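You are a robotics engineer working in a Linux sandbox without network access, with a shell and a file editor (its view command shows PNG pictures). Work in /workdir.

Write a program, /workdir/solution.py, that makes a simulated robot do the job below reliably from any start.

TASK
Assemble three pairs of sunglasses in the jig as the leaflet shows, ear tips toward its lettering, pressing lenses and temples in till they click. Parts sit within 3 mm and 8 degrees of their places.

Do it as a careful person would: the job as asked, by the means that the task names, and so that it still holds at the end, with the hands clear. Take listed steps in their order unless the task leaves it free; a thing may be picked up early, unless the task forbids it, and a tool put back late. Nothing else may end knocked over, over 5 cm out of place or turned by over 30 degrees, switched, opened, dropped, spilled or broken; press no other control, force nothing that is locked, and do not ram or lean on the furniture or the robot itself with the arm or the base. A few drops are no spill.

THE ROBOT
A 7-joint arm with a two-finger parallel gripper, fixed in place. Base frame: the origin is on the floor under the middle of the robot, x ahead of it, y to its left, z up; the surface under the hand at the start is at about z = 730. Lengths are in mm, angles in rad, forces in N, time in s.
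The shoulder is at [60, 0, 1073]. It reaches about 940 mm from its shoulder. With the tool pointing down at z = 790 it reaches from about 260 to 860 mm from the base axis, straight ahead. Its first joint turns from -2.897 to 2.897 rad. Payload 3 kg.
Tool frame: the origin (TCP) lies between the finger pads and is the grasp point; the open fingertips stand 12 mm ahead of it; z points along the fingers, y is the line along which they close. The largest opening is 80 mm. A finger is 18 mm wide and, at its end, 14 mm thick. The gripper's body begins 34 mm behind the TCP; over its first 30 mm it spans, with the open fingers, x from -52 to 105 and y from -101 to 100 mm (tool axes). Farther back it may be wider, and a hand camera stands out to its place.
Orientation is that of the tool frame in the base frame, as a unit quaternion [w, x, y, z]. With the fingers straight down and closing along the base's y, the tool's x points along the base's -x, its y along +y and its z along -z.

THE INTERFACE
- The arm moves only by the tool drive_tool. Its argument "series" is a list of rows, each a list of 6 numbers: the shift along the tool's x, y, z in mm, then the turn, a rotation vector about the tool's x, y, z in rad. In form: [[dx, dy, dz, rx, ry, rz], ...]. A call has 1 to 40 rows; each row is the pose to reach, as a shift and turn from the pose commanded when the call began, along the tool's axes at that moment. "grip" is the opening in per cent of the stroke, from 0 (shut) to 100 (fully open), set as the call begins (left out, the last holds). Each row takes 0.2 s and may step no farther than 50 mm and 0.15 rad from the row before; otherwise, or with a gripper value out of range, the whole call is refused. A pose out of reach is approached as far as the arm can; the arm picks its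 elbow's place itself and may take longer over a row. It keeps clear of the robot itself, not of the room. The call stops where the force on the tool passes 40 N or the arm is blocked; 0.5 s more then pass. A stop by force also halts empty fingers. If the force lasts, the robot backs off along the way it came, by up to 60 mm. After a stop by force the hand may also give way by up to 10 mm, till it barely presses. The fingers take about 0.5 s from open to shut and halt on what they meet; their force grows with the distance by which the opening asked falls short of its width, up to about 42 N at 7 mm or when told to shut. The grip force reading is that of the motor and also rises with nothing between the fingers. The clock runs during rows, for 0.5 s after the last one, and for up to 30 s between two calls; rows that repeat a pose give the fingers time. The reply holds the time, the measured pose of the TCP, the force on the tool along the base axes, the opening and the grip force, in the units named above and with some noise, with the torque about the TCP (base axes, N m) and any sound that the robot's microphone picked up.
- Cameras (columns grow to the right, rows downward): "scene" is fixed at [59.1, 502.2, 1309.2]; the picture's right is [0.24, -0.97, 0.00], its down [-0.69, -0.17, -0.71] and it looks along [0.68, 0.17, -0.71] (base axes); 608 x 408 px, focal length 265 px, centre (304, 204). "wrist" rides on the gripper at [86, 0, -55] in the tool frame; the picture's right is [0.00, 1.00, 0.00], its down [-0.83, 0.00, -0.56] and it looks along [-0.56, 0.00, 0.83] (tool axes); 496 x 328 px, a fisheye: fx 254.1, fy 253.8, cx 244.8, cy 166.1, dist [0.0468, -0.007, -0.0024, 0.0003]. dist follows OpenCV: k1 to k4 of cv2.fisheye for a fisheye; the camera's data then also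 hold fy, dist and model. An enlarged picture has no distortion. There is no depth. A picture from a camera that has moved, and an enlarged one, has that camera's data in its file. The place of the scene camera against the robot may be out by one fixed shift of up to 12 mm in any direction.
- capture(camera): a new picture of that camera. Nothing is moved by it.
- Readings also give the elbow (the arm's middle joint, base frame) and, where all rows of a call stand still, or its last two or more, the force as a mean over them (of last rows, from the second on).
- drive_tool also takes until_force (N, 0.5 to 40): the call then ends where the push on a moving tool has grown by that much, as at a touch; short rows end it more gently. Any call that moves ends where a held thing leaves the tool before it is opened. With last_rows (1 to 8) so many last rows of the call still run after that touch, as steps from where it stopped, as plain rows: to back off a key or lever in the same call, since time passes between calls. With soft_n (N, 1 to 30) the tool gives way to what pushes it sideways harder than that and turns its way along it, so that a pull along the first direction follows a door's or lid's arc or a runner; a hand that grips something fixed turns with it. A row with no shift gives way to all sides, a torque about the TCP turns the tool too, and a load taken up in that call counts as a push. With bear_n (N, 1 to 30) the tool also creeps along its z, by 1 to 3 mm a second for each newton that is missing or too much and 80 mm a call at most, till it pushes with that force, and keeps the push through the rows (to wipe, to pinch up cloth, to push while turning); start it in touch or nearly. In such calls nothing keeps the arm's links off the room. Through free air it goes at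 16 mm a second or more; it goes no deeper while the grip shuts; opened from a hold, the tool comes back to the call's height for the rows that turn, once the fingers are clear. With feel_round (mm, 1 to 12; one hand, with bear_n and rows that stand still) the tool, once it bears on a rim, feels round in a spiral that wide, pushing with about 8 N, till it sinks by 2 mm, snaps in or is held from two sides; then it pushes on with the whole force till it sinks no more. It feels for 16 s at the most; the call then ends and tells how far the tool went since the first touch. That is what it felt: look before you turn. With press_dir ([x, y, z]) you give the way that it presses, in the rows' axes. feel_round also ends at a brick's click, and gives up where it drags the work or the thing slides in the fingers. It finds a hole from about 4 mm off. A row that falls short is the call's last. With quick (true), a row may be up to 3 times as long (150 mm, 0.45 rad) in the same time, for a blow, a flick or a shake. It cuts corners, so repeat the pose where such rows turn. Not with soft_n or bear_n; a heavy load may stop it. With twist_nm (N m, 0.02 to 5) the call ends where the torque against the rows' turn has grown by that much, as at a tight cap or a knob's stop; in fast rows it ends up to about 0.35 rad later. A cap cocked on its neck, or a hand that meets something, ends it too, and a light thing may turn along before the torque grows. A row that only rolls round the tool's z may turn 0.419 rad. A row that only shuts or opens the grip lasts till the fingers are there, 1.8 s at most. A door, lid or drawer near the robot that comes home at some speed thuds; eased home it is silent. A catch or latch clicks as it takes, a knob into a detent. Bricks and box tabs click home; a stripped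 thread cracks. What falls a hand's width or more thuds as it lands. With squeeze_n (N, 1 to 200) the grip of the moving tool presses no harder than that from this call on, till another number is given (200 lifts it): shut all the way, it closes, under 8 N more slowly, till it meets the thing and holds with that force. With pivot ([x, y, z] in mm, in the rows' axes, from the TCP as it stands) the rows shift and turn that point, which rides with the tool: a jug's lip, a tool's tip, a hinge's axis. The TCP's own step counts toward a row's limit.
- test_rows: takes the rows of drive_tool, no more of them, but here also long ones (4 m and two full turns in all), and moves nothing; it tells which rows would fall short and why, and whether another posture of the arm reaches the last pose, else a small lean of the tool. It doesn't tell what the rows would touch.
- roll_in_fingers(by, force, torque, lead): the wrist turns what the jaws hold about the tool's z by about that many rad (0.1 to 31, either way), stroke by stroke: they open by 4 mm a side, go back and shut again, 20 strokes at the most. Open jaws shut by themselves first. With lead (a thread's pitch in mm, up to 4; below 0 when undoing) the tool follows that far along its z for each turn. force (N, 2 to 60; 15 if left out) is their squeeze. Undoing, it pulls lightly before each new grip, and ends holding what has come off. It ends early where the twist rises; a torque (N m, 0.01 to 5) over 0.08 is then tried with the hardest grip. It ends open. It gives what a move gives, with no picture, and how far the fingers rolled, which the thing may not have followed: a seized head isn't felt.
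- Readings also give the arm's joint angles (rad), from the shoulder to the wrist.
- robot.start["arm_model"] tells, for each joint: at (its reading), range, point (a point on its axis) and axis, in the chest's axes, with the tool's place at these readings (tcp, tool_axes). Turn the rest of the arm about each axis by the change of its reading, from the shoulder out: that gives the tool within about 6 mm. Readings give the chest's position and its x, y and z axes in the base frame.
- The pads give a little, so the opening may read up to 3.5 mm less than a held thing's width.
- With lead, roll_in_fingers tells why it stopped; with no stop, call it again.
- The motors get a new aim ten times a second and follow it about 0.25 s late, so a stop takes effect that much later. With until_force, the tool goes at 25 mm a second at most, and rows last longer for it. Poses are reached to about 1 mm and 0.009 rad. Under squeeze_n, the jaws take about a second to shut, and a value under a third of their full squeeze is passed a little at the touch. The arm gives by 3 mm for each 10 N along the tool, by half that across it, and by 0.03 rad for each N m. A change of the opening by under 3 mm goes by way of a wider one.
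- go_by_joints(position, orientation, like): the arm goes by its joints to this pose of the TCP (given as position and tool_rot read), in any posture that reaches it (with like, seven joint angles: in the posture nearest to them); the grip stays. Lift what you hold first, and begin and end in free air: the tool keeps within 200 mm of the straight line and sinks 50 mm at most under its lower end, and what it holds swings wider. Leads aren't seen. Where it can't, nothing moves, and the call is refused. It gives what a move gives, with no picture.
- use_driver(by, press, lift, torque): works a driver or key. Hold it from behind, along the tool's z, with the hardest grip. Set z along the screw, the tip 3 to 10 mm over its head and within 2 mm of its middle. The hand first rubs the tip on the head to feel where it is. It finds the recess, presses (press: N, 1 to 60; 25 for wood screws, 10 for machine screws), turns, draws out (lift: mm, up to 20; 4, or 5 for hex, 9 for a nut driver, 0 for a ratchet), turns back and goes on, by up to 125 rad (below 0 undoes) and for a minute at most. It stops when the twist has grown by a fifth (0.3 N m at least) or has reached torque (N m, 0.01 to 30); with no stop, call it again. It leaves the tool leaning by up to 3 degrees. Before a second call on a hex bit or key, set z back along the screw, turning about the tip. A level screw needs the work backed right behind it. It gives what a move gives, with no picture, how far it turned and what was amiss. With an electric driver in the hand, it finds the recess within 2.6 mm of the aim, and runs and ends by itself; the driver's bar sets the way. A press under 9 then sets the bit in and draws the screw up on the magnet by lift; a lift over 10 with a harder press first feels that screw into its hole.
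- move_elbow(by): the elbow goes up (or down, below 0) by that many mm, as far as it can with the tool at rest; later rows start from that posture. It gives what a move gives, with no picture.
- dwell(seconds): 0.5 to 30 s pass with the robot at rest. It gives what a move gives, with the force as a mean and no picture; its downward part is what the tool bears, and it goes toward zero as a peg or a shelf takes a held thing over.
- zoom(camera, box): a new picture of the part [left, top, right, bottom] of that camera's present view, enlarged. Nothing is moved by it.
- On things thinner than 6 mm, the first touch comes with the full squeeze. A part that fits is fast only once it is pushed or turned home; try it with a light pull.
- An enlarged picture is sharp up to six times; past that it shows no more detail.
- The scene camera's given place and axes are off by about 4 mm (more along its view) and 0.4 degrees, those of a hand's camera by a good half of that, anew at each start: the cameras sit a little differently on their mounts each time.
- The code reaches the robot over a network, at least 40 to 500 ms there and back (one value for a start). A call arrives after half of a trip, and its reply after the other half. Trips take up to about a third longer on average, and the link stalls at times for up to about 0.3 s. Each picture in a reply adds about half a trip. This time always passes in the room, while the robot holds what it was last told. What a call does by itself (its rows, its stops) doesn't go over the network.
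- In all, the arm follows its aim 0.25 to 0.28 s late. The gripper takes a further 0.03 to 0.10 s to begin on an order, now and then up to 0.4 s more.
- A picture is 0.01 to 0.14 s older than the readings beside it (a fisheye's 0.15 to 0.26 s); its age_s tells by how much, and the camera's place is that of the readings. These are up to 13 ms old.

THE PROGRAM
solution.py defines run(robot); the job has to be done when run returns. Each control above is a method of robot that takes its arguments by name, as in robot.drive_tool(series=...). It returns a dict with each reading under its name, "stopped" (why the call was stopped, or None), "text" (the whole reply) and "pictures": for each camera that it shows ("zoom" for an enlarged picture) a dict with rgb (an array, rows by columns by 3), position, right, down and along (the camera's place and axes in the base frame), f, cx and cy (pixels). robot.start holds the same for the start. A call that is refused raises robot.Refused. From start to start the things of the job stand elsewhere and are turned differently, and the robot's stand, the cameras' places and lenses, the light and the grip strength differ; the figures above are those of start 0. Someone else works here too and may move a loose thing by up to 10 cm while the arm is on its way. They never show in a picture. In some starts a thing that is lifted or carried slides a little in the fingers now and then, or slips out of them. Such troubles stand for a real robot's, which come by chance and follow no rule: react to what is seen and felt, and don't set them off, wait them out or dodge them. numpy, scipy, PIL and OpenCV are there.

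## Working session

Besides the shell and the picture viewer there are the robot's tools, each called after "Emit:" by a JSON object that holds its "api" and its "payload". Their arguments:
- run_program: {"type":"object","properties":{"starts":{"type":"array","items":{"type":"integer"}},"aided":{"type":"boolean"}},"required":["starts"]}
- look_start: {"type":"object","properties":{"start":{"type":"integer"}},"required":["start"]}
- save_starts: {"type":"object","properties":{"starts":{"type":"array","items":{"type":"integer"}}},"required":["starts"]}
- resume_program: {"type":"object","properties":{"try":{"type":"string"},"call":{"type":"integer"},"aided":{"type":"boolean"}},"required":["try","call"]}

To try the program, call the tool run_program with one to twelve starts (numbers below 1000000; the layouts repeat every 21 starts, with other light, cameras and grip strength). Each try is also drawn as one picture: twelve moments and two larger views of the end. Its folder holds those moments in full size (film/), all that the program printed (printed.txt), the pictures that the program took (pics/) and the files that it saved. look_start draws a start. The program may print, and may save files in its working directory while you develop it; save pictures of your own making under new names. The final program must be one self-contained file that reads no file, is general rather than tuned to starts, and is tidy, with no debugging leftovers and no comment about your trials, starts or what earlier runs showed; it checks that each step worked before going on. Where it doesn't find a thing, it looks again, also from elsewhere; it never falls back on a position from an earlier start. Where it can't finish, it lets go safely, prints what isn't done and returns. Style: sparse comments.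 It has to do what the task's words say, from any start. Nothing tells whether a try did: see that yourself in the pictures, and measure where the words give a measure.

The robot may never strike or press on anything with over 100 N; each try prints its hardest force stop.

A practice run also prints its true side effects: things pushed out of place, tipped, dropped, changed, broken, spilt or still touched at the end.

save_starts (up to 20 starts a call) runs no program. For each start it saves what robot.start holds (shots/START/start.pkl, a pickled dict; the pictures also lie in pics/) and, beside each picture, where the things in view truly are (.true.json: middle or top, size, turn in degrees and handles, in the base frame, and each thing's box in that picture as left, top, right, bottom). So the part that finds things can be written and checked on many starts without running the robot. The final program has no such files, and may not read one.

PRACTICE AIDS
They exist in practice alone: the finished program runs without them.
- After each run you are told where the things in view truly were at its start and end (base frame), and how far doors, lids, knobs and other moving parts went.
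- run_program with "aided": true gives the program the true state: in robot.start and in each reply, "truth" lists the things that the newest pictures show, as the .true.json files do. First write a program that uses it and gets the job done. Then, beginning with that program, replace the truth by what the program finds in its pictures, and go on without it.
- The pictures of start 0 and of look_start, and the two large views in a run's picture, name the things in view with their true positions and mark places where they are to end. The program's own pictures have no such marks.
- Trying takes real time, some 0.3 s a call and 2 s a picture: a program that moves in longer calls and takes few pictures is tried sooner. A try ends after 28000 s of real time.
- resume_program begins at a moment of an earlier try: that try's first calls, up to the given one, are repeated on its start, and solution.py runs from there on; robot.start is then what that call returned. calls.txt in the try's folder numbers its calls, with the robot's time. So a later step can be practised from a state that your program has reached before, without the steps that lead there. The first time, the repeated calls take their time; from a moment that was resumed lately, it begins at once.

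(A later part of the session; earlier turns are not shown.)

```bash
cd /workdir && ls . src dev runs && cat src/a_geo.py
```

```text
.:
dev
pics
runs
shots
solution.py
src
start0
view

dev:
eng.py
exp1.py
exp2.py
exp3.py
fit1.py
fit2.py
fit3.py
hook.py
lib0.py
mont.py
o1.py
survey.py
vw.py
x2.pkl

runs:
002_start1
003_start8
004_start0
005_start0
006_start0
007_start0
008_start0
009_start0
010_start0
011_start0

src:
a_geo.py
b_vis.py
c_arm.py
"""Assemble three pairs of sunglasses: frame fronts into the jig, then lenses, then temples."""
import cv2
import numpy as np
from numpy.linalg import inv, norm
from scipy.ndimage import gaussian_filter1d, maximum_filter
from scipy.spatial import cKDTree
from scipy.spatial.transform import Rotation

# Part axes: x along the frame's width, y away from the jig's lettering, z up. Angles in degrees.
TABLE = 730.0
JIG_SIZE = (550.0, 80.0, 12.0)
STATIONS = {"black": (-180, 7, 0), "red": (0, 7, 0), "blue": (180, 7, 0)}
RIMS = {"black": (26, 21, 3.2), "red": (24, 24, 2.0), "blue": (26, 18, 2.2)}
LENS_TINTS = {"black": "green", "red": "grey", "blue": "orange"}
EYE, RIM_WALL, RIM_TOP, LEDGE = 34.5, 3.2, 4.8, 1.5
HINGE = np.array([68.7, 9.0, 13.0])
LENS_THICK, POST_TOP = 4.0, 22.0
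TEMPLE_THICK = 3.6
# Along a temple: y, z and half width.
SPINE = np.array([[0, 10, 3.5], [0, 40, 3.0], [0, 99.2, 2.1], [-3.0, 109.3, 2.5],
                  [-11.8, 123.0, 3.0], [-22.6, 135.8, 2.9]])
SHOULDER = np.array([60.0, 0.0, 1073.0])
DOWN = np.diag([-1.0, 1.0, -1.0, 1.0])


# ---------------------------------------------------------------- poses

def pose(position=(0, 0, 0), axes=np.eye(3)):
    T = np.eye(4)
    T[:3, :3], T[:3, 3] = axes, position
    return T


def shift(x=0.0, y=0.0, z=0.0):
    return pose((x, y, z))


def turn(x=0.0, y=0.0, z=0.0):
    return pose(axes=Rotation.from_rotvec([x, y, z], degrees=True).as_matrix())


def from_row(row):
    return pose(row[:3], Rotation.from_rotvec(row[3:]).as_matrix())


def to_row(T):
    return np.r_[T[:3, 3], Rotation.from_matrix(T[:3, :3]).as_rotvec()]


def carry(T, points):
    return np.asarray(points, float) @ T[:3, :3].T + T[:3, 3]


def apart(A, B):
    """Distance and angle between two poses."""
    row = to_row(inv(A) @ B)
    return norm(row[:3]), np.degrees(norm(row[3:]))


def near(A, B, distance, angle):
    d, a = apart(A, B)
    return d <= distance and a <= angle


def yaw_of(T):
    return np.degrees(np.arctan2(T[1, 0] - T[0, 1], T[0, 0] + T[1, 1]))


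def tilt_of(T):
    return np.degrees(np.arccos(np.clip(T[2, 2], -1, 1)))


def levelled(T):
    return pose(T[:3, 3]) @ turn(z=yaw_of(T))


def wrapped(angle, period=360):
    return (angle + period / 2) % period - period / 2


# ---------------------------------------------------------------- shapes

class Shape:
    """A part as a union of convex pieces, with the tint that sets it off in pictures."""

    def __init__(self, pieces, tint):
        self.points = np.vstack(pieces)
        self.cuts = np.cumsum([len(p) for p in pieces])[:-1]
        self.tint = tint

    def fill(self, pixels, size):
        mask = np.zeros(size, np.uint8)
        fixed = np.round(pixels.clip(-3e4, 3e4) * 16).astype(np.int32)
        for piece in np.split(fixed, self.cuts):
            cv2.fillConvexPoly(mask, cv2.convexHull(piece), 1, shift=4)
        return mask


def loft(a, b, count=12):
    return np.linspace(a, b, count).reshape(-1, 3)


def block(lo, hi, count=6):
    corners = np.stack(np.meshgrid(*zip(lo, hi), indexing="ij"), -1).astype(float)
    return np.vstack([loft(corners.take(0, k), corners.take(1, k), count) for k in range(3)])


def contour(colour, grow, z):
    a, b, n = RIMS[colour]
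    t = np.linspace(0, 2 * np.pi, 48, endpoint=False)
    r = (abs(np.cos(t)) ** n + abs(np.sin(t)) ** n) ** (-1 / n)
    return np.c_[(a + grow) * r * np.cos(t), (b + grow) * r * np.sin(t), np.full(48, z)]


def frame_shape(colour):
    wall = [(0, 0), (RIM_WALL - 0.9, 0), (RIM_WALL, 0.9), (RIM_WALL, RIM_TOP - 0.6),
            (RIM_WALL - 0.6, RIM_TOP), (0.5, RIM_TOP), (0, RIM_TOP - 0.5)]
    ledge = [(0, 0), (-1.7, 0), (-2, 0.3), (-2, LEDGE), (0, LEDGE)]
    half = []
    for profile in (wall, ledge):
        rings = np.array([contour(colour, *p) for p in profile]) + [EYE, 0, 0]
        half += [rings[:, [i - 1, i]].reshape(-1, 3) for i in range(48)]
    a = RIMS[colour][0]
    half += [block(HINGE - [3.75, 5.35, 13], HINGE + [3.75, 5.35, -0.2]),
             block((EYE + a - 1, 6.4, 0), (HINGE[0], 11.6, 4.2)),
             block((0, 5.1, 0), (EYE - a, 10.4, 4.1))]
    return Shape(half + [p * [-1, 1, 1] for p in half], colour)


def lens_shape(colour):
    profile = [(-1.3, 0), (-0.5, 0.9), (-0.5, LENS_THICK)]
    return Shape([np.vstack([contour(colour, *p) for p in profile])], LENS_TINTS[colour])


def temple_shape(colour, first=0, peg=True):
    along = np.gradient(SPINE[:, :2], axis=0)
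    along[:3] = 0, 1
    along /= norm(along, axis=1, keepdims=True)
    cuts = [np.array([[sx * TEMPLE_THICK / 2, y + sy * w * t[1], z - sy * w * t[0]]
                      for sx in (-1, 1) for sy in (-1, 1)]) for (y, z, w), t in zip(SPINE, along)]
    pieces = [loft(a, b, 20) for a, b in zip(cuts[first:], cuts[first + 1:])]
    return Shape(pieces + [block((-1.3, -2.5, 0), (1.3, 2.5, 10))] * peg, colour)


def finger_shape(opening):
    y = opening / 2
    root = np.array([[x, y + d, -9] for x in (-10, 10) for d in (8, 15.5)])
    half = [block((-9.5, y - 0.3, -10), (9.5, y + 14.5, 12)), loft(root, root * [1.2, 1, 1] + [0, 24, -26], 2)]
    return Shape(half + [p * [1, -1, 1] for p in half] + [block((-30, -100, -60), (28, 100, -35))], None)


FRAMES = {c: frame_shape(c) for c in STATIONS}
LENSES = {c: lens_shape(c) for c in STATIONS}
TEMPLES = {c: temple_shape(c) for c in STATIONS}
TEMPLE_TOPS = {c: temple_shape(c, 1, False) for c in STATIONS}
JIG = Shape([block((-274.8, -39.8, -0.5), (274.8, 39.8, -0.3), 200)], "white")
```

```bash
cd /workdir && cat src/b_vis.py src/c_arm.py dev/hook.py
```

```text
# ---------------------------------------------------------------- pictures

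def tinted(rgb, tint):
    """A measure that rises from the background to a part of this tint, whatever the light."""
    r, g, b = np.moveaxis(np.log(rgb + 12), -1, 0)
    if tint == "red":
        return r - g - (g - b).clip(0)
    if tint == "black":
        return -np.maximum(r, b)
    return {"blue": b - r, "green": 2 * (g - r), "orange": r - b, "grey": -r, "white": b}[tint]


def camera_pose(picture):
    axes = np.array([picture["right"], picture["down"], picture["along"]]).T
    return pose(picture["position"], Rotation.from_matrix(axes).as_matrix())


class Mount:
    """The wrist camera in the tool frame: as given, and the measured error of that."""

    def __init__(self, given):
        self.given, self.error = given, np.eye(4)


class View:
    """An enlarged wrist picture."""

    def __init__(self, picture, mount, opening):
        self.rgb = np.asarray(picture["rgb"], np.float32)
        self.size = np.array(self.rgb.shape[1::-1])
        self.f, self.centre = picture["f"], np.array([picture["cx"], picture["cy"]]) - 0.5
        self.given, self.mount = camera_pose(picture), mount
        self.tool = self.given @ inv(mount.given)
        fingers = finger_shape(opening)
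        self.clear = 1 - fingers.fill(self.project(carry(self.tool, fingers.points)), self.rgb.shape[:2])
        self.clear[:3] = self.clear[-3:] = self.clear[:, :3] = self.clear[:, -3:] = 0

    @property
    def camera(self):
        return self.given @ self.mount.error

    def project(self, points):
        q = carry(inv(self.camera), points)
        return self.centre + self.f * q[..., :2] / q[..., 2:].clip(1)

    def sample(self, grid):
        """Colours at a grid of points, and which of them the picture shows."""
        uv = self.project(grid).astype(np.float32)
        return (cv2.remap(self.rgb, uv, None, cv2.INTER_LINEAR, borderMode=cv2.BORDER_REPLICATE),
                cv2.remap(self.clear, uv, None, cv2.INTER_NEAREST) > 0)

    def outline(self, shape, T):
        """Visible silhouette of a shape: points in its own frame, and outward normals in the picture."""
        M = inv(self.camera) @ T
        uv = self.project(carry(T, shape.points))
        lo, hi = np.maximum(uv.min(0) - 3, -5), np.minimum(uv.max(0) + 3, self.size + 5)
        fine = 4
        mask = shape.fill((uv - lo) * fine, ((hi - lo).clip(1) * fine).astype(int)[::-1])
        loops = [c[:, 0].astype(float) for c in cv2.findContours(mask, cv2.RETR_LIST, cv2.CHAIN_APPROX_NONE)[0]
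                 if len(c) > 60]
        if not loops:
            return np.zeros((0, 3)), np.zeros((0, 2))
        at = np.vstack([gaussian_filter1d(c, 3, 0, mode="wrap")[::4 * fine] for c in loops]) / fine + lo
        way = np.vstack([gaussian_filter1d(c, 6, 0, order=1, mode="wrap")[::4 * fine] for c in loops])
        u, v = np.round(at).astype(int).clip(0, self.size - 1).T
        at, way = at[self.clear[v, u] > 0], way[self.clear[v, u] > 0]
        depth = carry(M, shape.points)[cKDTree(uv).query(at)[1], 2:]
        points = carry(inv(M), np.c_[(at - self.centre) / self.f * depth, depth])
        return points, way[:, ::-1] * [-1, 1] / (norm(way, axis=1, keepdims=True) + 1e-9)

    def edges(self, at, normals, tint, reach):
        """Distance in pixels along each normal to the best edge, and that edge's weight."""
        s = np.arange(-reach - 4, reach + 4.1, 0.5)
        across = normals[:, ::-1] * [-1, 1]
        lines = [((at + k * across)[:, None] + s[:, None] * normals[:, None]).astype(np.float32) for k in (-1, 0, 1)]
        rgb = np.mean([cv2.remap(self.rgb, p, None, cv2.INTER_LINEAR, borderMode=cv2.BORDER_REPLICATE)
                       for p in lines], 0)
        fall = -2 * gaussian_filter1d(tinted(rgb, tint), 2, 1, order=1)
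        step = norm(gaussian_filter1d(rgb, 1.6, 1, order=1), axis=2)
        merit = np.sqrt(fall.clip(0) * step) * np.exp(-0.5 * (s / reach) ** 2) * (abs(s) <= reach)
        k, i = np.arange(len(at)), merit.argmax(1).clip(4, len(s) - 5)
        weight = (fall[k, i] / 0.04).clip(0, 1)
        i += step[k[:, None], i[:, None] + np.arange(-2, 3)].argmax(1) - 2
        a, b, c = step[k, i - 1], step[k, i], step[k, i + 1]
        return s[i] + 0.25 * ((a - c) / np.minimum(a - 2 * b + c, -1e-6)).clip(-1, 1), weight


def mismatch(view, shape, T, reach):
    """Edge offsets and weights of a posed shape, with their slopes in part pose and camera pose."""
    points, normals = view.outline(shape, T)
    if not len(points):
        return np.zeros(0), np.zeros(0), np.zeros((0, 6)), np.zeros((0, 6))
    offset, weight = view.edges(view.project(carry(T, points)), normals, shape.tint, reach)
    M = inv(view.camera) @ T
    q = carry(M, points)
    g = view.f / q[:, 2:] * np.c_[normals, -(normals * q[:, :2]).sum(1) / q[:, 2]]
    h = g @ M[:3, :3]
    return offset, weight, np.c_[h, np.cross(points, h)], -np.c_[g, np.cross(q, g)]


def robust_step(J, offset, weight, reach, drift, slack):
    prior, step = 1 / slack ** 2, np.zeros(J.shape[1])
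    for _ in range(5):
        w = weight / (1 + ((J @ step - offset) / (reach / 4)) ** 2) / reach ** 2
        step = np.linalg.solve(J.T @ (J * w[:, None]) + np.diag(prior), J.T @ (w * offset) - prior * drift)
    return step


def in_radians(slack):
    return np.r_[slack[:3], np.radians(slack[3:])]


def fit(shape, guess, views, slack, reaches=(20, 12, 7, 4, 3, 3)):
    """Pose that lays the shape's outline on the pictures' edges, and the share of it that matches."""
    T, slack = guess, in_radians(slack)
    for reach in reaches:
        offset, weight, J, _ = map(np.concatenate, zip(*(mismatch(v, shape, T, reach) for v in views)))
        if len(offset) < 15:
            return T, 0.0
        step = robust_step(J, offset, weight, reach, to_row(inv(guess) @ T), slack)
        T = T @ from_row(step)
    return T, match(shape, T, views)


def match(shape, T, views):
    offset, weight, J, _ = map(np.concatenate, zip(*(mismatch(v, shape, T, 6) for v in views)))
    if len(offset) < 15:
        return 0.0
    allowed = 0.8 + 0.25 * norm(J[:, :3], axis=1)
    return float(np.mean(weight * np.exp(-0.5 * (offset / allowed) ** 4)))


def calibrate(mount, sightings):
    """Refine the camera mount from parts (shape, pose, slack, views) seen from several sides."""
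    guesses = [s[1] for s in sightings]
    poses = list(guesses)
    slack = np.concatenate([in_radians((3, 3, 3, 0.3, 0.3, 0.3))] + [in_radians(s[2]) for s in sightings])
    for reach in (25, 25, 15, 10, 6, 4, 3, 3):
        rows = []
        for k, (shape, _, _, views) in enumerate(sightings):
            for view in views:
                offset, weight, by_part, by_camera = mismatch(view, shape, poses[k], reach)
                J = np.zeros((len(offset), len(slack)))
                J[:, :6], J[:, 6 * k + 6:6 * k + 12] = by_camera, by_part
                rows.append((J, offset, weight))
        drift = np.concatenate([to_row(mount.error)] + [to_row(inv(g) @ T) for g, T in zip(guesses, poses)])
        step = robust_step(*map(np.concatenate, zip(*rows)), reach, drift, slack).reshape(-1, 6)
        mount.error = mount.error @ from_row(step[0])
        poses = [T @ from_row(s) for T, s in zip(poses, step[1:])]
    return poses


def plane(xs, ys, z):
    return np.stack(np.broadcast_arrays(xs[:, None], ys[None], float(z)), -1)


def spot(shape, views, z, lies, cell=1.25, count=3):
    """Rough poses, best first, at which the shape may lie at height z in one of the given attitudes."""
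    xs, ys = np.arange(200, 980, cell), np.arange(-800, 800, cell)
    i, j = np.nonzero(np.any([v.sample(plane(xs[::8], ys[::8], z))[1] for v in views], 0))
    if len(i) < 20:
        return []
    xs, ys = xs[8 * i.min():8 * i.max() + 2], ys[8 * j.min():8 * j.max() + 2]
    flow, seen = 0, 0
    for view in views:
        rgb, shown = view.sample(plane(xs, ys, z))
        slope = np.array(np.gradient(cv2.GaussianBlur(tinted(rgb, shape.tint), None, 1.0)))
        flow, seen = flow + slope * shown / (norm(slope, axis=0) + 0.04), seen + shown
    flow /= np.maximum(seen, 1)
    inflow = -(np.gradient(flow[0], axis=0) + np.gradient(flow[1], axis=1)).astype(np.float32)
    middle = (shape.points.min(0) + shape.points.max(0)) / 2
    best, which = np.full(inflow.shape, -1.0), np.zeros(inflow.shape, int)
    for k, lie in enumerate(lies):
        flat = carry(lie, shape.points - middle)[:, :2] / cell
        half = abs(flat).max(0).astype(int) + 4
        fine = shape.fill((flat + half + 0.5)[:, ::-1] * 4 - 0.5, 4 * (2 * half + 1)).astype(np.float32)
        stamp = cv2.GaussianBlur(cv2.resize(fine, None, fx=0.25, fy=0.25, interpolation=cv2.INTER_AREA), None, 0.7)
        stamp /= np.hypot(*np.gradient(stamp)).sum()
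        score = cv2.filter2D(inflow, -1, stamp, borderType=cv2.BORDER_CONSTANT)
        which[score > best] = k
        best = np.maximum(best, score)
    peaks = sorted(zip(*np.nonzero(best == maximum_filter(best, int(20 / cell)))), key=lambda p: -best[p])
    return [(best[i, j], shift(xs[i], ys[j], z) @ lies[which[i, j]] @ pose(-middle)) for i, j in peaks[:count]]


# ---------------------------------------------------------------- the arm

class Trouble(Exception):
    """A step did not work out."""


def hand_angles(T):
    """Lean (about base x and y) and yaw of a tool pose, the yaw within the wrist's range."""
    upright = pose(axes=(T @ DOWN)[:3, :3])
    middle = 45 + np.degrees(np.arctan2(T[1, 3], T[0, 3] - SHOULDER[0]))
    yaw = middle + wrapped(yaw_of(upright) - middle)
    return np.r_[np.degrees(to_row(upright @ turn(z=-yaw))[3:5]), yaw]


def hand_pose(position, lean_x=0.0, lean_y=0.0, yaw=0.0):
    return pose(position) @ turn(lean_x, lean_y) @ turn(z=yaw) @ DOWN


def stretch(T):
    """Distance from shoulder to wrist that a tool pose needs; the arm is straight at 719."""
    d = carry(T, (0, 0, -207)) - SHOULDER
    along = d @ T[:3, 2]
    return np.hypot(along, norm(d - along * T[:3, 2]) - 88)


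def in_reach(T, limit=708):
    bearing = np.degrees(np.arctan2(T[1, 3], T[0, 3] - SHOULDER[0]))
    return stretch(T) < limit and abs(hand_angles(T)[2] - bearing - 45) < 150


class Arm:
    def __init__(self, robot):
        self.robot = robot
        self.clicks = 0
        self.note(robot.start)
        self.aim = self.at
        self.fisheye = robot.start["pictures"]["wrist"]
        self.mount = Mount(inv(self.at) @ camera_pose(self.fisheye))

    def note(self, reply):
        w, x, y, z = reply["tool_rot"]
        self.at = pose(reply["position"], Rotation.from_quat([x, y, z, w]).as_matrix())
        self.opening, self.joints = reply["gripper_width"], reply["joint angles"]
        self.force, self.stopped = np.array(reply["ft_force"]), reply["stopped"]
        self.clicks += any(word in str(reply.get("heard")) for word in ("snap", "click"))

    def follow(self, poses, **options):
        rows = [to_row(inv(self.aim) @ T).tolist() for T in poses]
        reply = self.robot.drive_tool(series=rows, **options)
        self.note(reply)
        cut_short = self.stopped or "short" in reply["text"]
        self.aim = self.at if cut_short else poses[-1]
        return not cut_short

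    def line(self, T, step=30.0, rest=0, **options):
        """Go straight to a pose; False where the move ended early."""
        a, b = (np.r_[P[:3, 3], hand_angles(P)] for P in (self.aim, T))
        count = int(max(norm((b - a)[:3]) / step, norm((b - a)[3:]) / 7.5)) + 1
        path = [hand_pose(v[:3], *v[3:]) for v in np.linspace(a, b, count + 1)[1:]] + [T] * rest
        return all(self.follow(path[i:i + 22], **options) for i in range(0, len(path), 22))

    def settle(self, T):
        """A short joint move, which ends nearer to its goal than rows do."""
        x, y, z, w = Rotation.from_matrix(T[:3, :3]).as_quat().tolist()
        self.note(self.robot.go_by_joints(position=T[:3, 3].tolist(), orientation=[w, x, y, z], like=self.joints))
        self.aim = T

    def grip(self, opening, squeeze=200):
        self.follow([self.aim], grip=float(np.clip(opening / 0.8, 0, 100)), squeeze_n=squeeze)
        return self.opening

    def look(self, point, radius):
        """An enlarged picture of what lies within a radius of a point."""
        eye = self.fisheye
        q = carry(inv(self.at @ self.mount.given @ self.mount.error), point)
        angle = np.arctan2(norm(q[:2]), q[2])
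        angle *= 1 + sum(k * angle ** (2 * i + 2) for i, k in enumerate(eye["dist"]))
        size = np.array(eye["rgb"].shape[1::-1])
        half = min(eye["f"] * np.arctan(radius / norm(q)), size[1] / 2)
        centre = ([eye["cx"], eye["cy"]] + eye["f"] * angle * q[:2] / (norm(q[:2]) + 1e-9)).clip(half, size - half)
        reply = self.robot.zoom(camera="wrist", box=np.r_[centre - half, centre + half].tolist())
        return View(reply["pictures"]["zoom"], self.mount, self.opening)


# ---- dev hook
import pickle as _pk, time as _tm
class _Spy:
    def __init__(s, r):
        s.r = r; s.start = r.start; s.Refused = r.Refused; s.n = 0; s.f = open('trace.txt', 'w'); s.last = r.start; s.truth = r.start.get('truth')
        _pk.dump({k: v for k, v in r.start.items()}, open('start.pkl', 'wb'))
    def __getattr__(s, name):
        def call(**kw):
            s.n += 1
            try: r = getattr(s.r, name)(**kw)
            except s.r.Refused as e:
                print(s.n, name, 'REFUSED', e, file=s.f, flush=True); raise
            s.truth = r.get('truth')
            if name == 'zoom':
                z = dict(r['pictures']['zoom']); z['rgb'] = cv2.imencode('.jpg', z['rgb'], [1, 97, cv2.IMWRITE_JPEG_SAMPLING_FACTOR, cv2.IMWRITE_JPEG_SAMPLING_FACTOR_444])[1]
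                with open('views.pkl', 'ab') as g: _pk.dump(dict(z, n=s.n, w=s.last['gripper_width'], truth=r.get('truth')), g)
                print(s.n, 'zoom', file=s.f, flush=True)
            elif 'position' in r:
                s.last = r
                ex = [l for l in r['text'].split('\n') if l.split(':')[0] not in ('clock', 'position', 'tool_rot', 'ft_force', 'wrist_torque', 'gripper_width', 'gripper_force', 'joint angles', 'elbow', 'chest position', 'chest axes', "joints allow a turn about the tool's z of")]
                a = {k: (round(v, 1) if isinstance(v, float) else v) for k, v in kw.items() if k not in ('series', 'like', 'orientation', 'position')}
                tgt = np.round(kw['series'][-1][:3], 1).tolist() + [len(kw['series'])] if 'series' in kw else np.round(kw.get('position', 0), 1).tolist()
                print(s.n, name[:5], tgt, a or '', '->', r['position'], 'F', r['ft_force'], 'w', r['gripper_width'], r['gripper_force'], 't', r["clock"], [e[:45] for e in ex if not e.startswith("mean f")] or '', file=s.f, flush=True)
            return r
        return call
def log(*a): print('#', *a, file=SPY.f, flush=True)
def P6(T): return np.round(T[:3, 3], 2).tolist(), np.round(Rotation.from_matrix(T[:3, :3]).as_euler('ZYX', degrees=True), 2).tolist()
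def truth(name): return [(t['centre'], t['yaw'], t['tilt'], t['foot_top_z']) for t in SPY.truth or [] if name in t['name']]
_run = run
def run(robot):
    global SPY
    SPY = _Spy(robot); t = _tm.process_time(); w = _tm.time()
    _run(SPY)
    log('cpu', _tm.process_time() - t, 'wall', _tm.time() - w)
```

```bash
cd /workdir && cat dev/exp1.py dev/exp2.py dev/exp3.py dev/vw.py dev/mont.py; ls runs/011_start0 runs/009_start0; cat shots/0/pics/*wrist.true.json | head -c 2500; ls shots/0 shots/0/pics
```

```text
def run(robot):
    A=Arm(robot); A.mount.error=from_row(np.array([-0.72,1.75,2.5,0.0047,-0.0028,0.002]))
    # hand shape
    for yaw in (0,80):
        A.line(hand_pose((420,540,1150),0,0,yaw+10),grip=25)
        c=robot.start['pictures']['scene']; q=carry(inv(camera_pose(c)),A.at[:3,3]+[0,0,50]); u=np.array([c['cx'],c['cy']])+c['f']*q[:2]/q[2]
        robot.zoom(camera='scene',box=[float(u[0]-135),max(0.,float(u[1]-90)),float(u[0]+135),float(u[1]+90)])
    J=shift(653.6,225,742)@turn(z=-90)
    F=shift(453.05,414.33,730)@turn(z=-48.1)
    G=turn(z=90)@DOWN
    g=F@shift(0,0,12.8)@G
    A.line(shift(z=60)@g,grip=50)
    F,s=fit(FRAMES['blue'],F,[A.look(F[:3,3],80)],(5,5,.1,.1,.1,5)); log('frame',P6(F),s)
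    g=F@shift(0,0,12.8)@G
    A.line(shift(z=12)@g); A.settle(shift(z=8)@g); A.settle(g)
    A.look(F[:3,3],30)
    A.grip(0,20)
    v=A.look(F[:3,3],90); F2,s=fit(FRAMES['blue'],F,[v],(3,3,3,5,5,5)); log('gripped',P6(F2),s,P6(inv(v.tool)@F2))
    H=inv(A.at)@F2
    A.line(shift(z=45)@g,step=10)
    v=A.look(A.at[:3,3],90); F2,s=fit(FRAMES['blue'],A.at@H,[v],(3,3,3,5,5,5)); H=inv(v.tool)@F2; log('lifted',P6(F2),s,P6(H),truth('blue fr'))
    S=J@shift(*STATIONS['red'])
    A.line(shift(z=35)@S@inv(H)); A.line(shift(z=10)@S@inv(H)); A.settle(shift(z=7)@S@inv(H))
    v=A.look(A.at[:3,3],90); F2,s=fit(FRAMES['blue'],A.at@H,[v],(3,3,3,5,5,5)); H=inv(v.tool)@F2; log('over',P6(F2),s,P6(H),truth('blue fr'))
    A.settle(shift(z=7)@S@inv(H))
    A.line(shift(z=-1.5)@S@inv(H),step=1.5,until_force=3,soft_n=30)
    A.grip(40); A.line(shift(z=60)@S@inv(H))
    F,s=fit(FRAMES['blue'],S,[A.look(S[:3,3],80)],(5,5,3,3,3,5)); log('placed',P6(inv(S)@F),s,truth('blue fr'))
    # lenses
    for L,side,yaw in((shift(573.4,265.7,752)@turn(z=-89.4),-1,180),(shift(576,25.8,752)@turn(z=-89.4),1,90)):
        G=shift(0,0,13.3)@turn(z=yaw)@DOWN
        A.line(shift(z=50)@L@G,grip=(35 if yaw==180 else 51)/.8+12)
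        L,s=fit(LENSES['blue'],L,[A.look(L[:3,3],35)],(5,5,.1,.1,.1,5)); log('lens',P6(L),s)
        A.line(shift(z=10)@L@G); A.settle(shift(z=6)@L@G); A.settle(L@G)
        w=A.grip(0,15); H=inv(A.at)@L
        A.line(shift(z=20)@L@G,step=8)
        S=F@shift(side*EYE,0,LEDGE)
        A.line(shift(z=28)@S@inv(H)); A.line(shift(z=9)@S@inv(H)); A.settle(shift(z=6)@S@inv(H))
        v=A.look((A.at@H)[:3,3],35); L2,s=fit(LENSES['blue'],A.at@H,[v],(3,3,3,5,5,5)); log('lens in hand',P6(inv(H)@inv(v.tool)@L2),s); H=inv(v.tool)@L2
        A.settle(shift(z=6)@S@inv(H))
        A.line(shift(z=-2)@S@inv(H),step=1,until_force=3,soft_n=30); log('down',P6(inv(S)@A.at@H))
        A.look(S[:3,3],35)
        A.grip(w+8); A.line(shift(z=25)@A.aim)
        v=A.look(S[:3,3],35); L2,s=fit(LENSES['blue'],S,[v],(3,3,3,5,5,5)); log('lens laid',P6(inv(S)@L2),s,truth('oval'))
        A.grip(0); T=S@shift(z=LENS_THICK+12)@turn(z=yaw)@DOWN
        A.line(shift(z=5)@T); A.settle(shift(z=3)@T)
        for d in(0,2,4,6,8):
            A.line(shift(z=-d)@T,step=1,rest=2)
        A.line(shift(z=50)@T); A.grip(60)
        v=A.look(S[:3,3],35); L2,s=fit(LENSES['blue'],S,[v],(3,3,3,5,5,5)); log('lens pressed',P6(inv(S)@L2),s,truth('oval'))
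    # temple
    E=shift(834.5,195,735)@turn(y=-1.8)@turn(z=-90)
    G=shift(0,-5,114)@turn(z=90)@turn(y=-15)@DOWN
    A.line(hand_pose((700,195,910),0,-15),grip=20); A.line(E@G@shift(z=-50)); A.line(E@G@shift(z=-3),step=10,until_force=3); A.settle(E@G)
    A.look(A.at[:3,3],45)
    A.grip(0); H=inv(A.at)@E
    A.line(shift(z=50)@A.aim,step=8,soft_n=3)
    S=F@shift(*HINGE)
    A.line(shift(z=35)@S@inv(H)); A.line(shift(z=8)@S@inv(H)); A.settle(shift(z=5)@S@inv(H))
    log('temple',P6(A.at@H),truth('blue tem'))
    A.look(S[:3,3]+[0,0,8],15); A.look(S[:3,3]+[0,0,70],70); A.look(carry(A.at@H,(0,-15,127)),20)
def run(robot):
    robot.start=robot.capture(camera='wrist')|{k:v for k,v in robot.dwell(seconds=0.5).items() if k!='pictures'}
    A=Arm(robot); A.mount.error=from_row(np.array([-0.72,1.75,2.5,0.0047,-0.0028,0.002]))
    T=A.at.copy(); T[:3,3]=[665.8,156.5,871]
    A.line(shift(z=40)@T)
    Q=hand_pose((330,560,1130),0,-15,100); A.line(shift(z=150)@T); A.line(Q)
    c=robot.capture(camera='scene')['pictures']['scene']
    for dz,h in((-55,70),(-105,34)):
        q=carry(inv(camera_pose(c)),carry(A.at@inv(T),T[:3,3]+[0,0,dz])); u=np.array([c['cx'],c['cy']])+c['f']*q[:2]/q[2]
        robot.zoom(camera='scene',box=[float(u[0]-h*1.5),float(u[1]-h),float(u[0]+h*1.5),float(u[1]+h)])
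    A.line(shift(z=150)@T);A.line(shift(z=20)@T); A.line(shift(z=4)@T)
    for dx,dy in((2.2,0),(-2.2,0),(0,1.8),(0,-1.8),(1.5,0),(-1.5,0),(0,1.1),(0,-1.1),(.8,0),(-.8,0),(0,.5),(0,0)):
        A.settle(shift(dx,dy,0)@T)
        A.line(shift(dx,dy,-5)@T,step=1,until_force=2.5,soft_n=30)
        A.line(shift(z=5)@A.aim,soft_n=30)
    A.settle(T); A.look([669.3,156.3,760],15)
    A.line(shift(z=-14)@T,step=1,until_force=3,soft_n=30); A.look([669.3,156.3,760],15)
    for i in range(5): A.line(shift(z=-1.5)@A.aim,rest=2,soft_n=30); log(truth('blue tem'))
    A.look([669.3,156.3,760],15)
    A.line(shift(z=8)@A.at,step=1,until_force=30,soft_n=30)
    A.grip(14); A.line(A.aim@shift(z=-50),step=10); log(truth('blue'))
def run(robot):
    robot.start=robot.capture(camera='wrist')|{k:v for k,v in robot.dwell(seconds=0.5).items() if k!='pictures'}
    A=Arm(robot); A.mount.error=from_row(np.array([-0.72,1.75,2.5,0.0047,-0.0028,0.002]))
    A.line(shift(z=30)@A.at,grip=100)
    for yaw,d in((90,110),(45,110),(0,110),(-45,110),(-80,110)):
        A.line(shift(665,156,900)@turn(z=yaw)@shift(-d+20)@turn(y=-20)@DOWN,rest=2)
        A.look([663,156,850],42); A.look([669,156,785],42)
    A.line(hand_pose((600,225,920)))
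    for yaw,p in((0,20),(0,-20),(-70,0)):
        A.line(shift(660,240,915)@turn(z=yaw)@shift(p*3-40)@turn(y=p)@DOWN,rest=2)
        A.look([660,260,745],42)
import sys,pickle,cv2,numpy as np,glob
def load(run):
    d=glob.glob(f'/workdir/runs/{run}*')[0]; V={}
    with open(d+'/views.pkl','rb') as f:
        while True:
            try: z=pickle.load(f)
            except EOFError: break
            z['rgb']=cv2.imdecode(z['rgb'],1); V[z['n']]=z
    return V,pickle.load(open(d+'/start.pkl','rb'))
if __name__=='__main__':
    V,_=load(sys.argv[1]); cols,h=int(sys.argv[2]),int(sys.argv[3]); ns=[]
    for a in sys.argv[4:] or ['0-9999']:
        lo,hi=(a.split('-')*2)[:2]; ns+=[n for n in V if int(lo)<=n<=int(hi)]
    w=max(int(V[n]['rgb'].shape[1]*h/V[n]['rgb'].shape[0]) for n in ns)
    M=np.zeros((-(-len(ns)//cols)*h,cols*w,3),np.uint8)
    for k,n in enumerate(ns):
        i=V[n]['rgb'][...,::-1]; i=cv2.resize(i,(int(i.shape[1]*h/i.shape[0]),h),interpolation=cv2.INTER_AREA); cv2.putText(i,str(n),(2,14),0,.5,(0,255,255))
        M[k//cols*h:k//cols*h+h,k%cols*w:k%cols*w+i.shape[1]]=i
    cv2.imwrite('/workdir/view/a.png',M)
import sys,cv2,numpy as np
out,cols,h=sys.argv[1],int(sys.argv[2]),int(sys.argv[3])
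ims=[cv2.imread(f) for f in sys.argv[4:]]
ims=[cv2.resize(i,(int(i.shape[1]*h/i.shape[0]),h),interpolation=cv2.INTER_CUBIC if h>i.shape[0] else cv2.INTER_AREA) for i in ims]
w=max(i.shape[1] for i in ims)
rows=-(-len(ims)//cols)
M=np.zeros((rows*h,cols*w,3),np.uint8)
for k,(i,f) in enumerate(zip(ims,sys.argv[4:])):
    cv2.putText(i,f.split('/')[-1][:-4],(2,12),0,0.4,(0,255,255),1)
    M[k//cols*h:(k//cols+1)*h,k%cols*w:k%cols*w+i.shape[1]]=i
cv2.imwrite(out,M)
runs/009_start0:
calls.txt
film
film.png
pics
printed.txt
solution.py
start.pkl
trace.txt
views.pkl

runs/011_start0:
calls.txt
film
film.png
pics
printed.txt
solution.py
start.pkl
trace.txt
views.pkl
{"time_s": 0.0, "things": [{"name": "black frame front", "centre": [680.0, 454.0, 748.0], "size": [145.0, 48.0, 13.0], "yaw": 130.0, "tilt": 0, "foot_top_z": [742.0, 755.0], "box": [295, 176, 358, 218]}, {"name": "red frame front", "centre": [701.0, 49.0, 750.0], "size": [145.0, 53.0, 13.0], "yaw": 162.0, "tilt": 1, "foot_top_z": [742.0, 758.0], "box": [126, 178, 153, 231]}, {"name": "blue frame front", "centre": [453.0, 415.0, 736.0], "size": [145.0, 41.0, 13.0], "yaw": -48.0, "tilt": 0, "foot_top_z": [730.0, 743.0], "box": [291, 57, 370, 125]}, {"name": "square sun lens", "centre": [573.0, 346.0, 754.0], "size": [50.0, 40.0, 4.0], "yaw": -89.0, "tilt": 0, "foot_top_z": [752.0, 756.0], "box": [267, 147, 296, 169]}, {"name": "square sun lens", "centre": [575.0, 106.0, 754.0], "size": [50.0, 40.0, 4.0], "yaw": -89.0, "tilt": 0, "foot_top_z": [752.0, 756.0], "box": [135, 149, 163, 170]}, {"name": "round sun lens", "centre": [572.0, 426.0, 754.0], "size": [46.0, 46.0, 4.0], "yaw": -89.0, "tilt": 0, "foot_top_z": [752.0, 756.0], "box": [313, 145, 338, 169]}, {"name": "round sun lens", "centre": [574.0, 186.0, 754.0], "size":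 [46.0, 46.0, 4.0], "yaw": -89.0, "tilt": 0, "foot_top_z": [752.0, 756.0], "box": [178, 146, 204, 170]}, {"name": "oval sun lens", "centre": [574.0, 266.0, 754.0], "size": [50.0, 34.0, 4.0], "yaw": -89.0, "tilt": 0, "foot_top_z": [752.0, 756.0], "box": [221, 150, 251, 167]}, {"name": "oval sun lens", "centre": [576.0, 26.0, 754.0], "size": [50.0, 34.0, 4.0], "yaw": -89.0, "tilt": 0, "foot_top_z": [752.0, 756.0], "box": [100, 152, 123, 168]}, {"name": "black temple", "centre": [823.0, 255.0, 804.0], "size": [4.0, 29.0, 137.0], "yaw": -90.0, "tilt": 2, "foot_top_z": [735.0, 873.0], "box": [230, 254, 235, 288]}, {"name": "black temple", "centre": [823.0, 75.0, 804.0], "size": [4.0, 29.0, 137.0], "yaw": -90.0, "tilt": 2, "foot_top_z": [735.0, 873.0], "box": [147, 250, 164, 284]}, {"name": "red temple", "centre": [823.0, 375.0, 804.0], "size": [4.0, 29.0, 137.0], "yaw": -90.0, "tilt": 2, "foot_top_z": [735.0, 873.0], "box": [282, 253, 294, 288]}, {"name": "red temple", "centre": [823.0, 135.0, 804.0], "size": [4.0, 29.0, 137.0], "yaw": -90.0, "tilt": 2, "foot_top_z": [735.0, 873.0], "box": [171, 252, 187, 287]}, {"name": "blue temple", "centre": [823.0, 315.0, 804.0], "size": [4.0, 29.0, 137.0], "yaw": -90.0, "tilt": 2, "foot_top_z": [735.0, 873.0], "box": [258, 254, 263, 288]}, {"name": "blue temple", "centre": [823.0, 195.0, 804.0], "size": [4shots/0:
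pics
start.pkl

shots/0/pics:
000_scene.json
000_scene.png
000_scene.true.json
000_wrist.json
000_wrist.png
000_wrist.true.json
```

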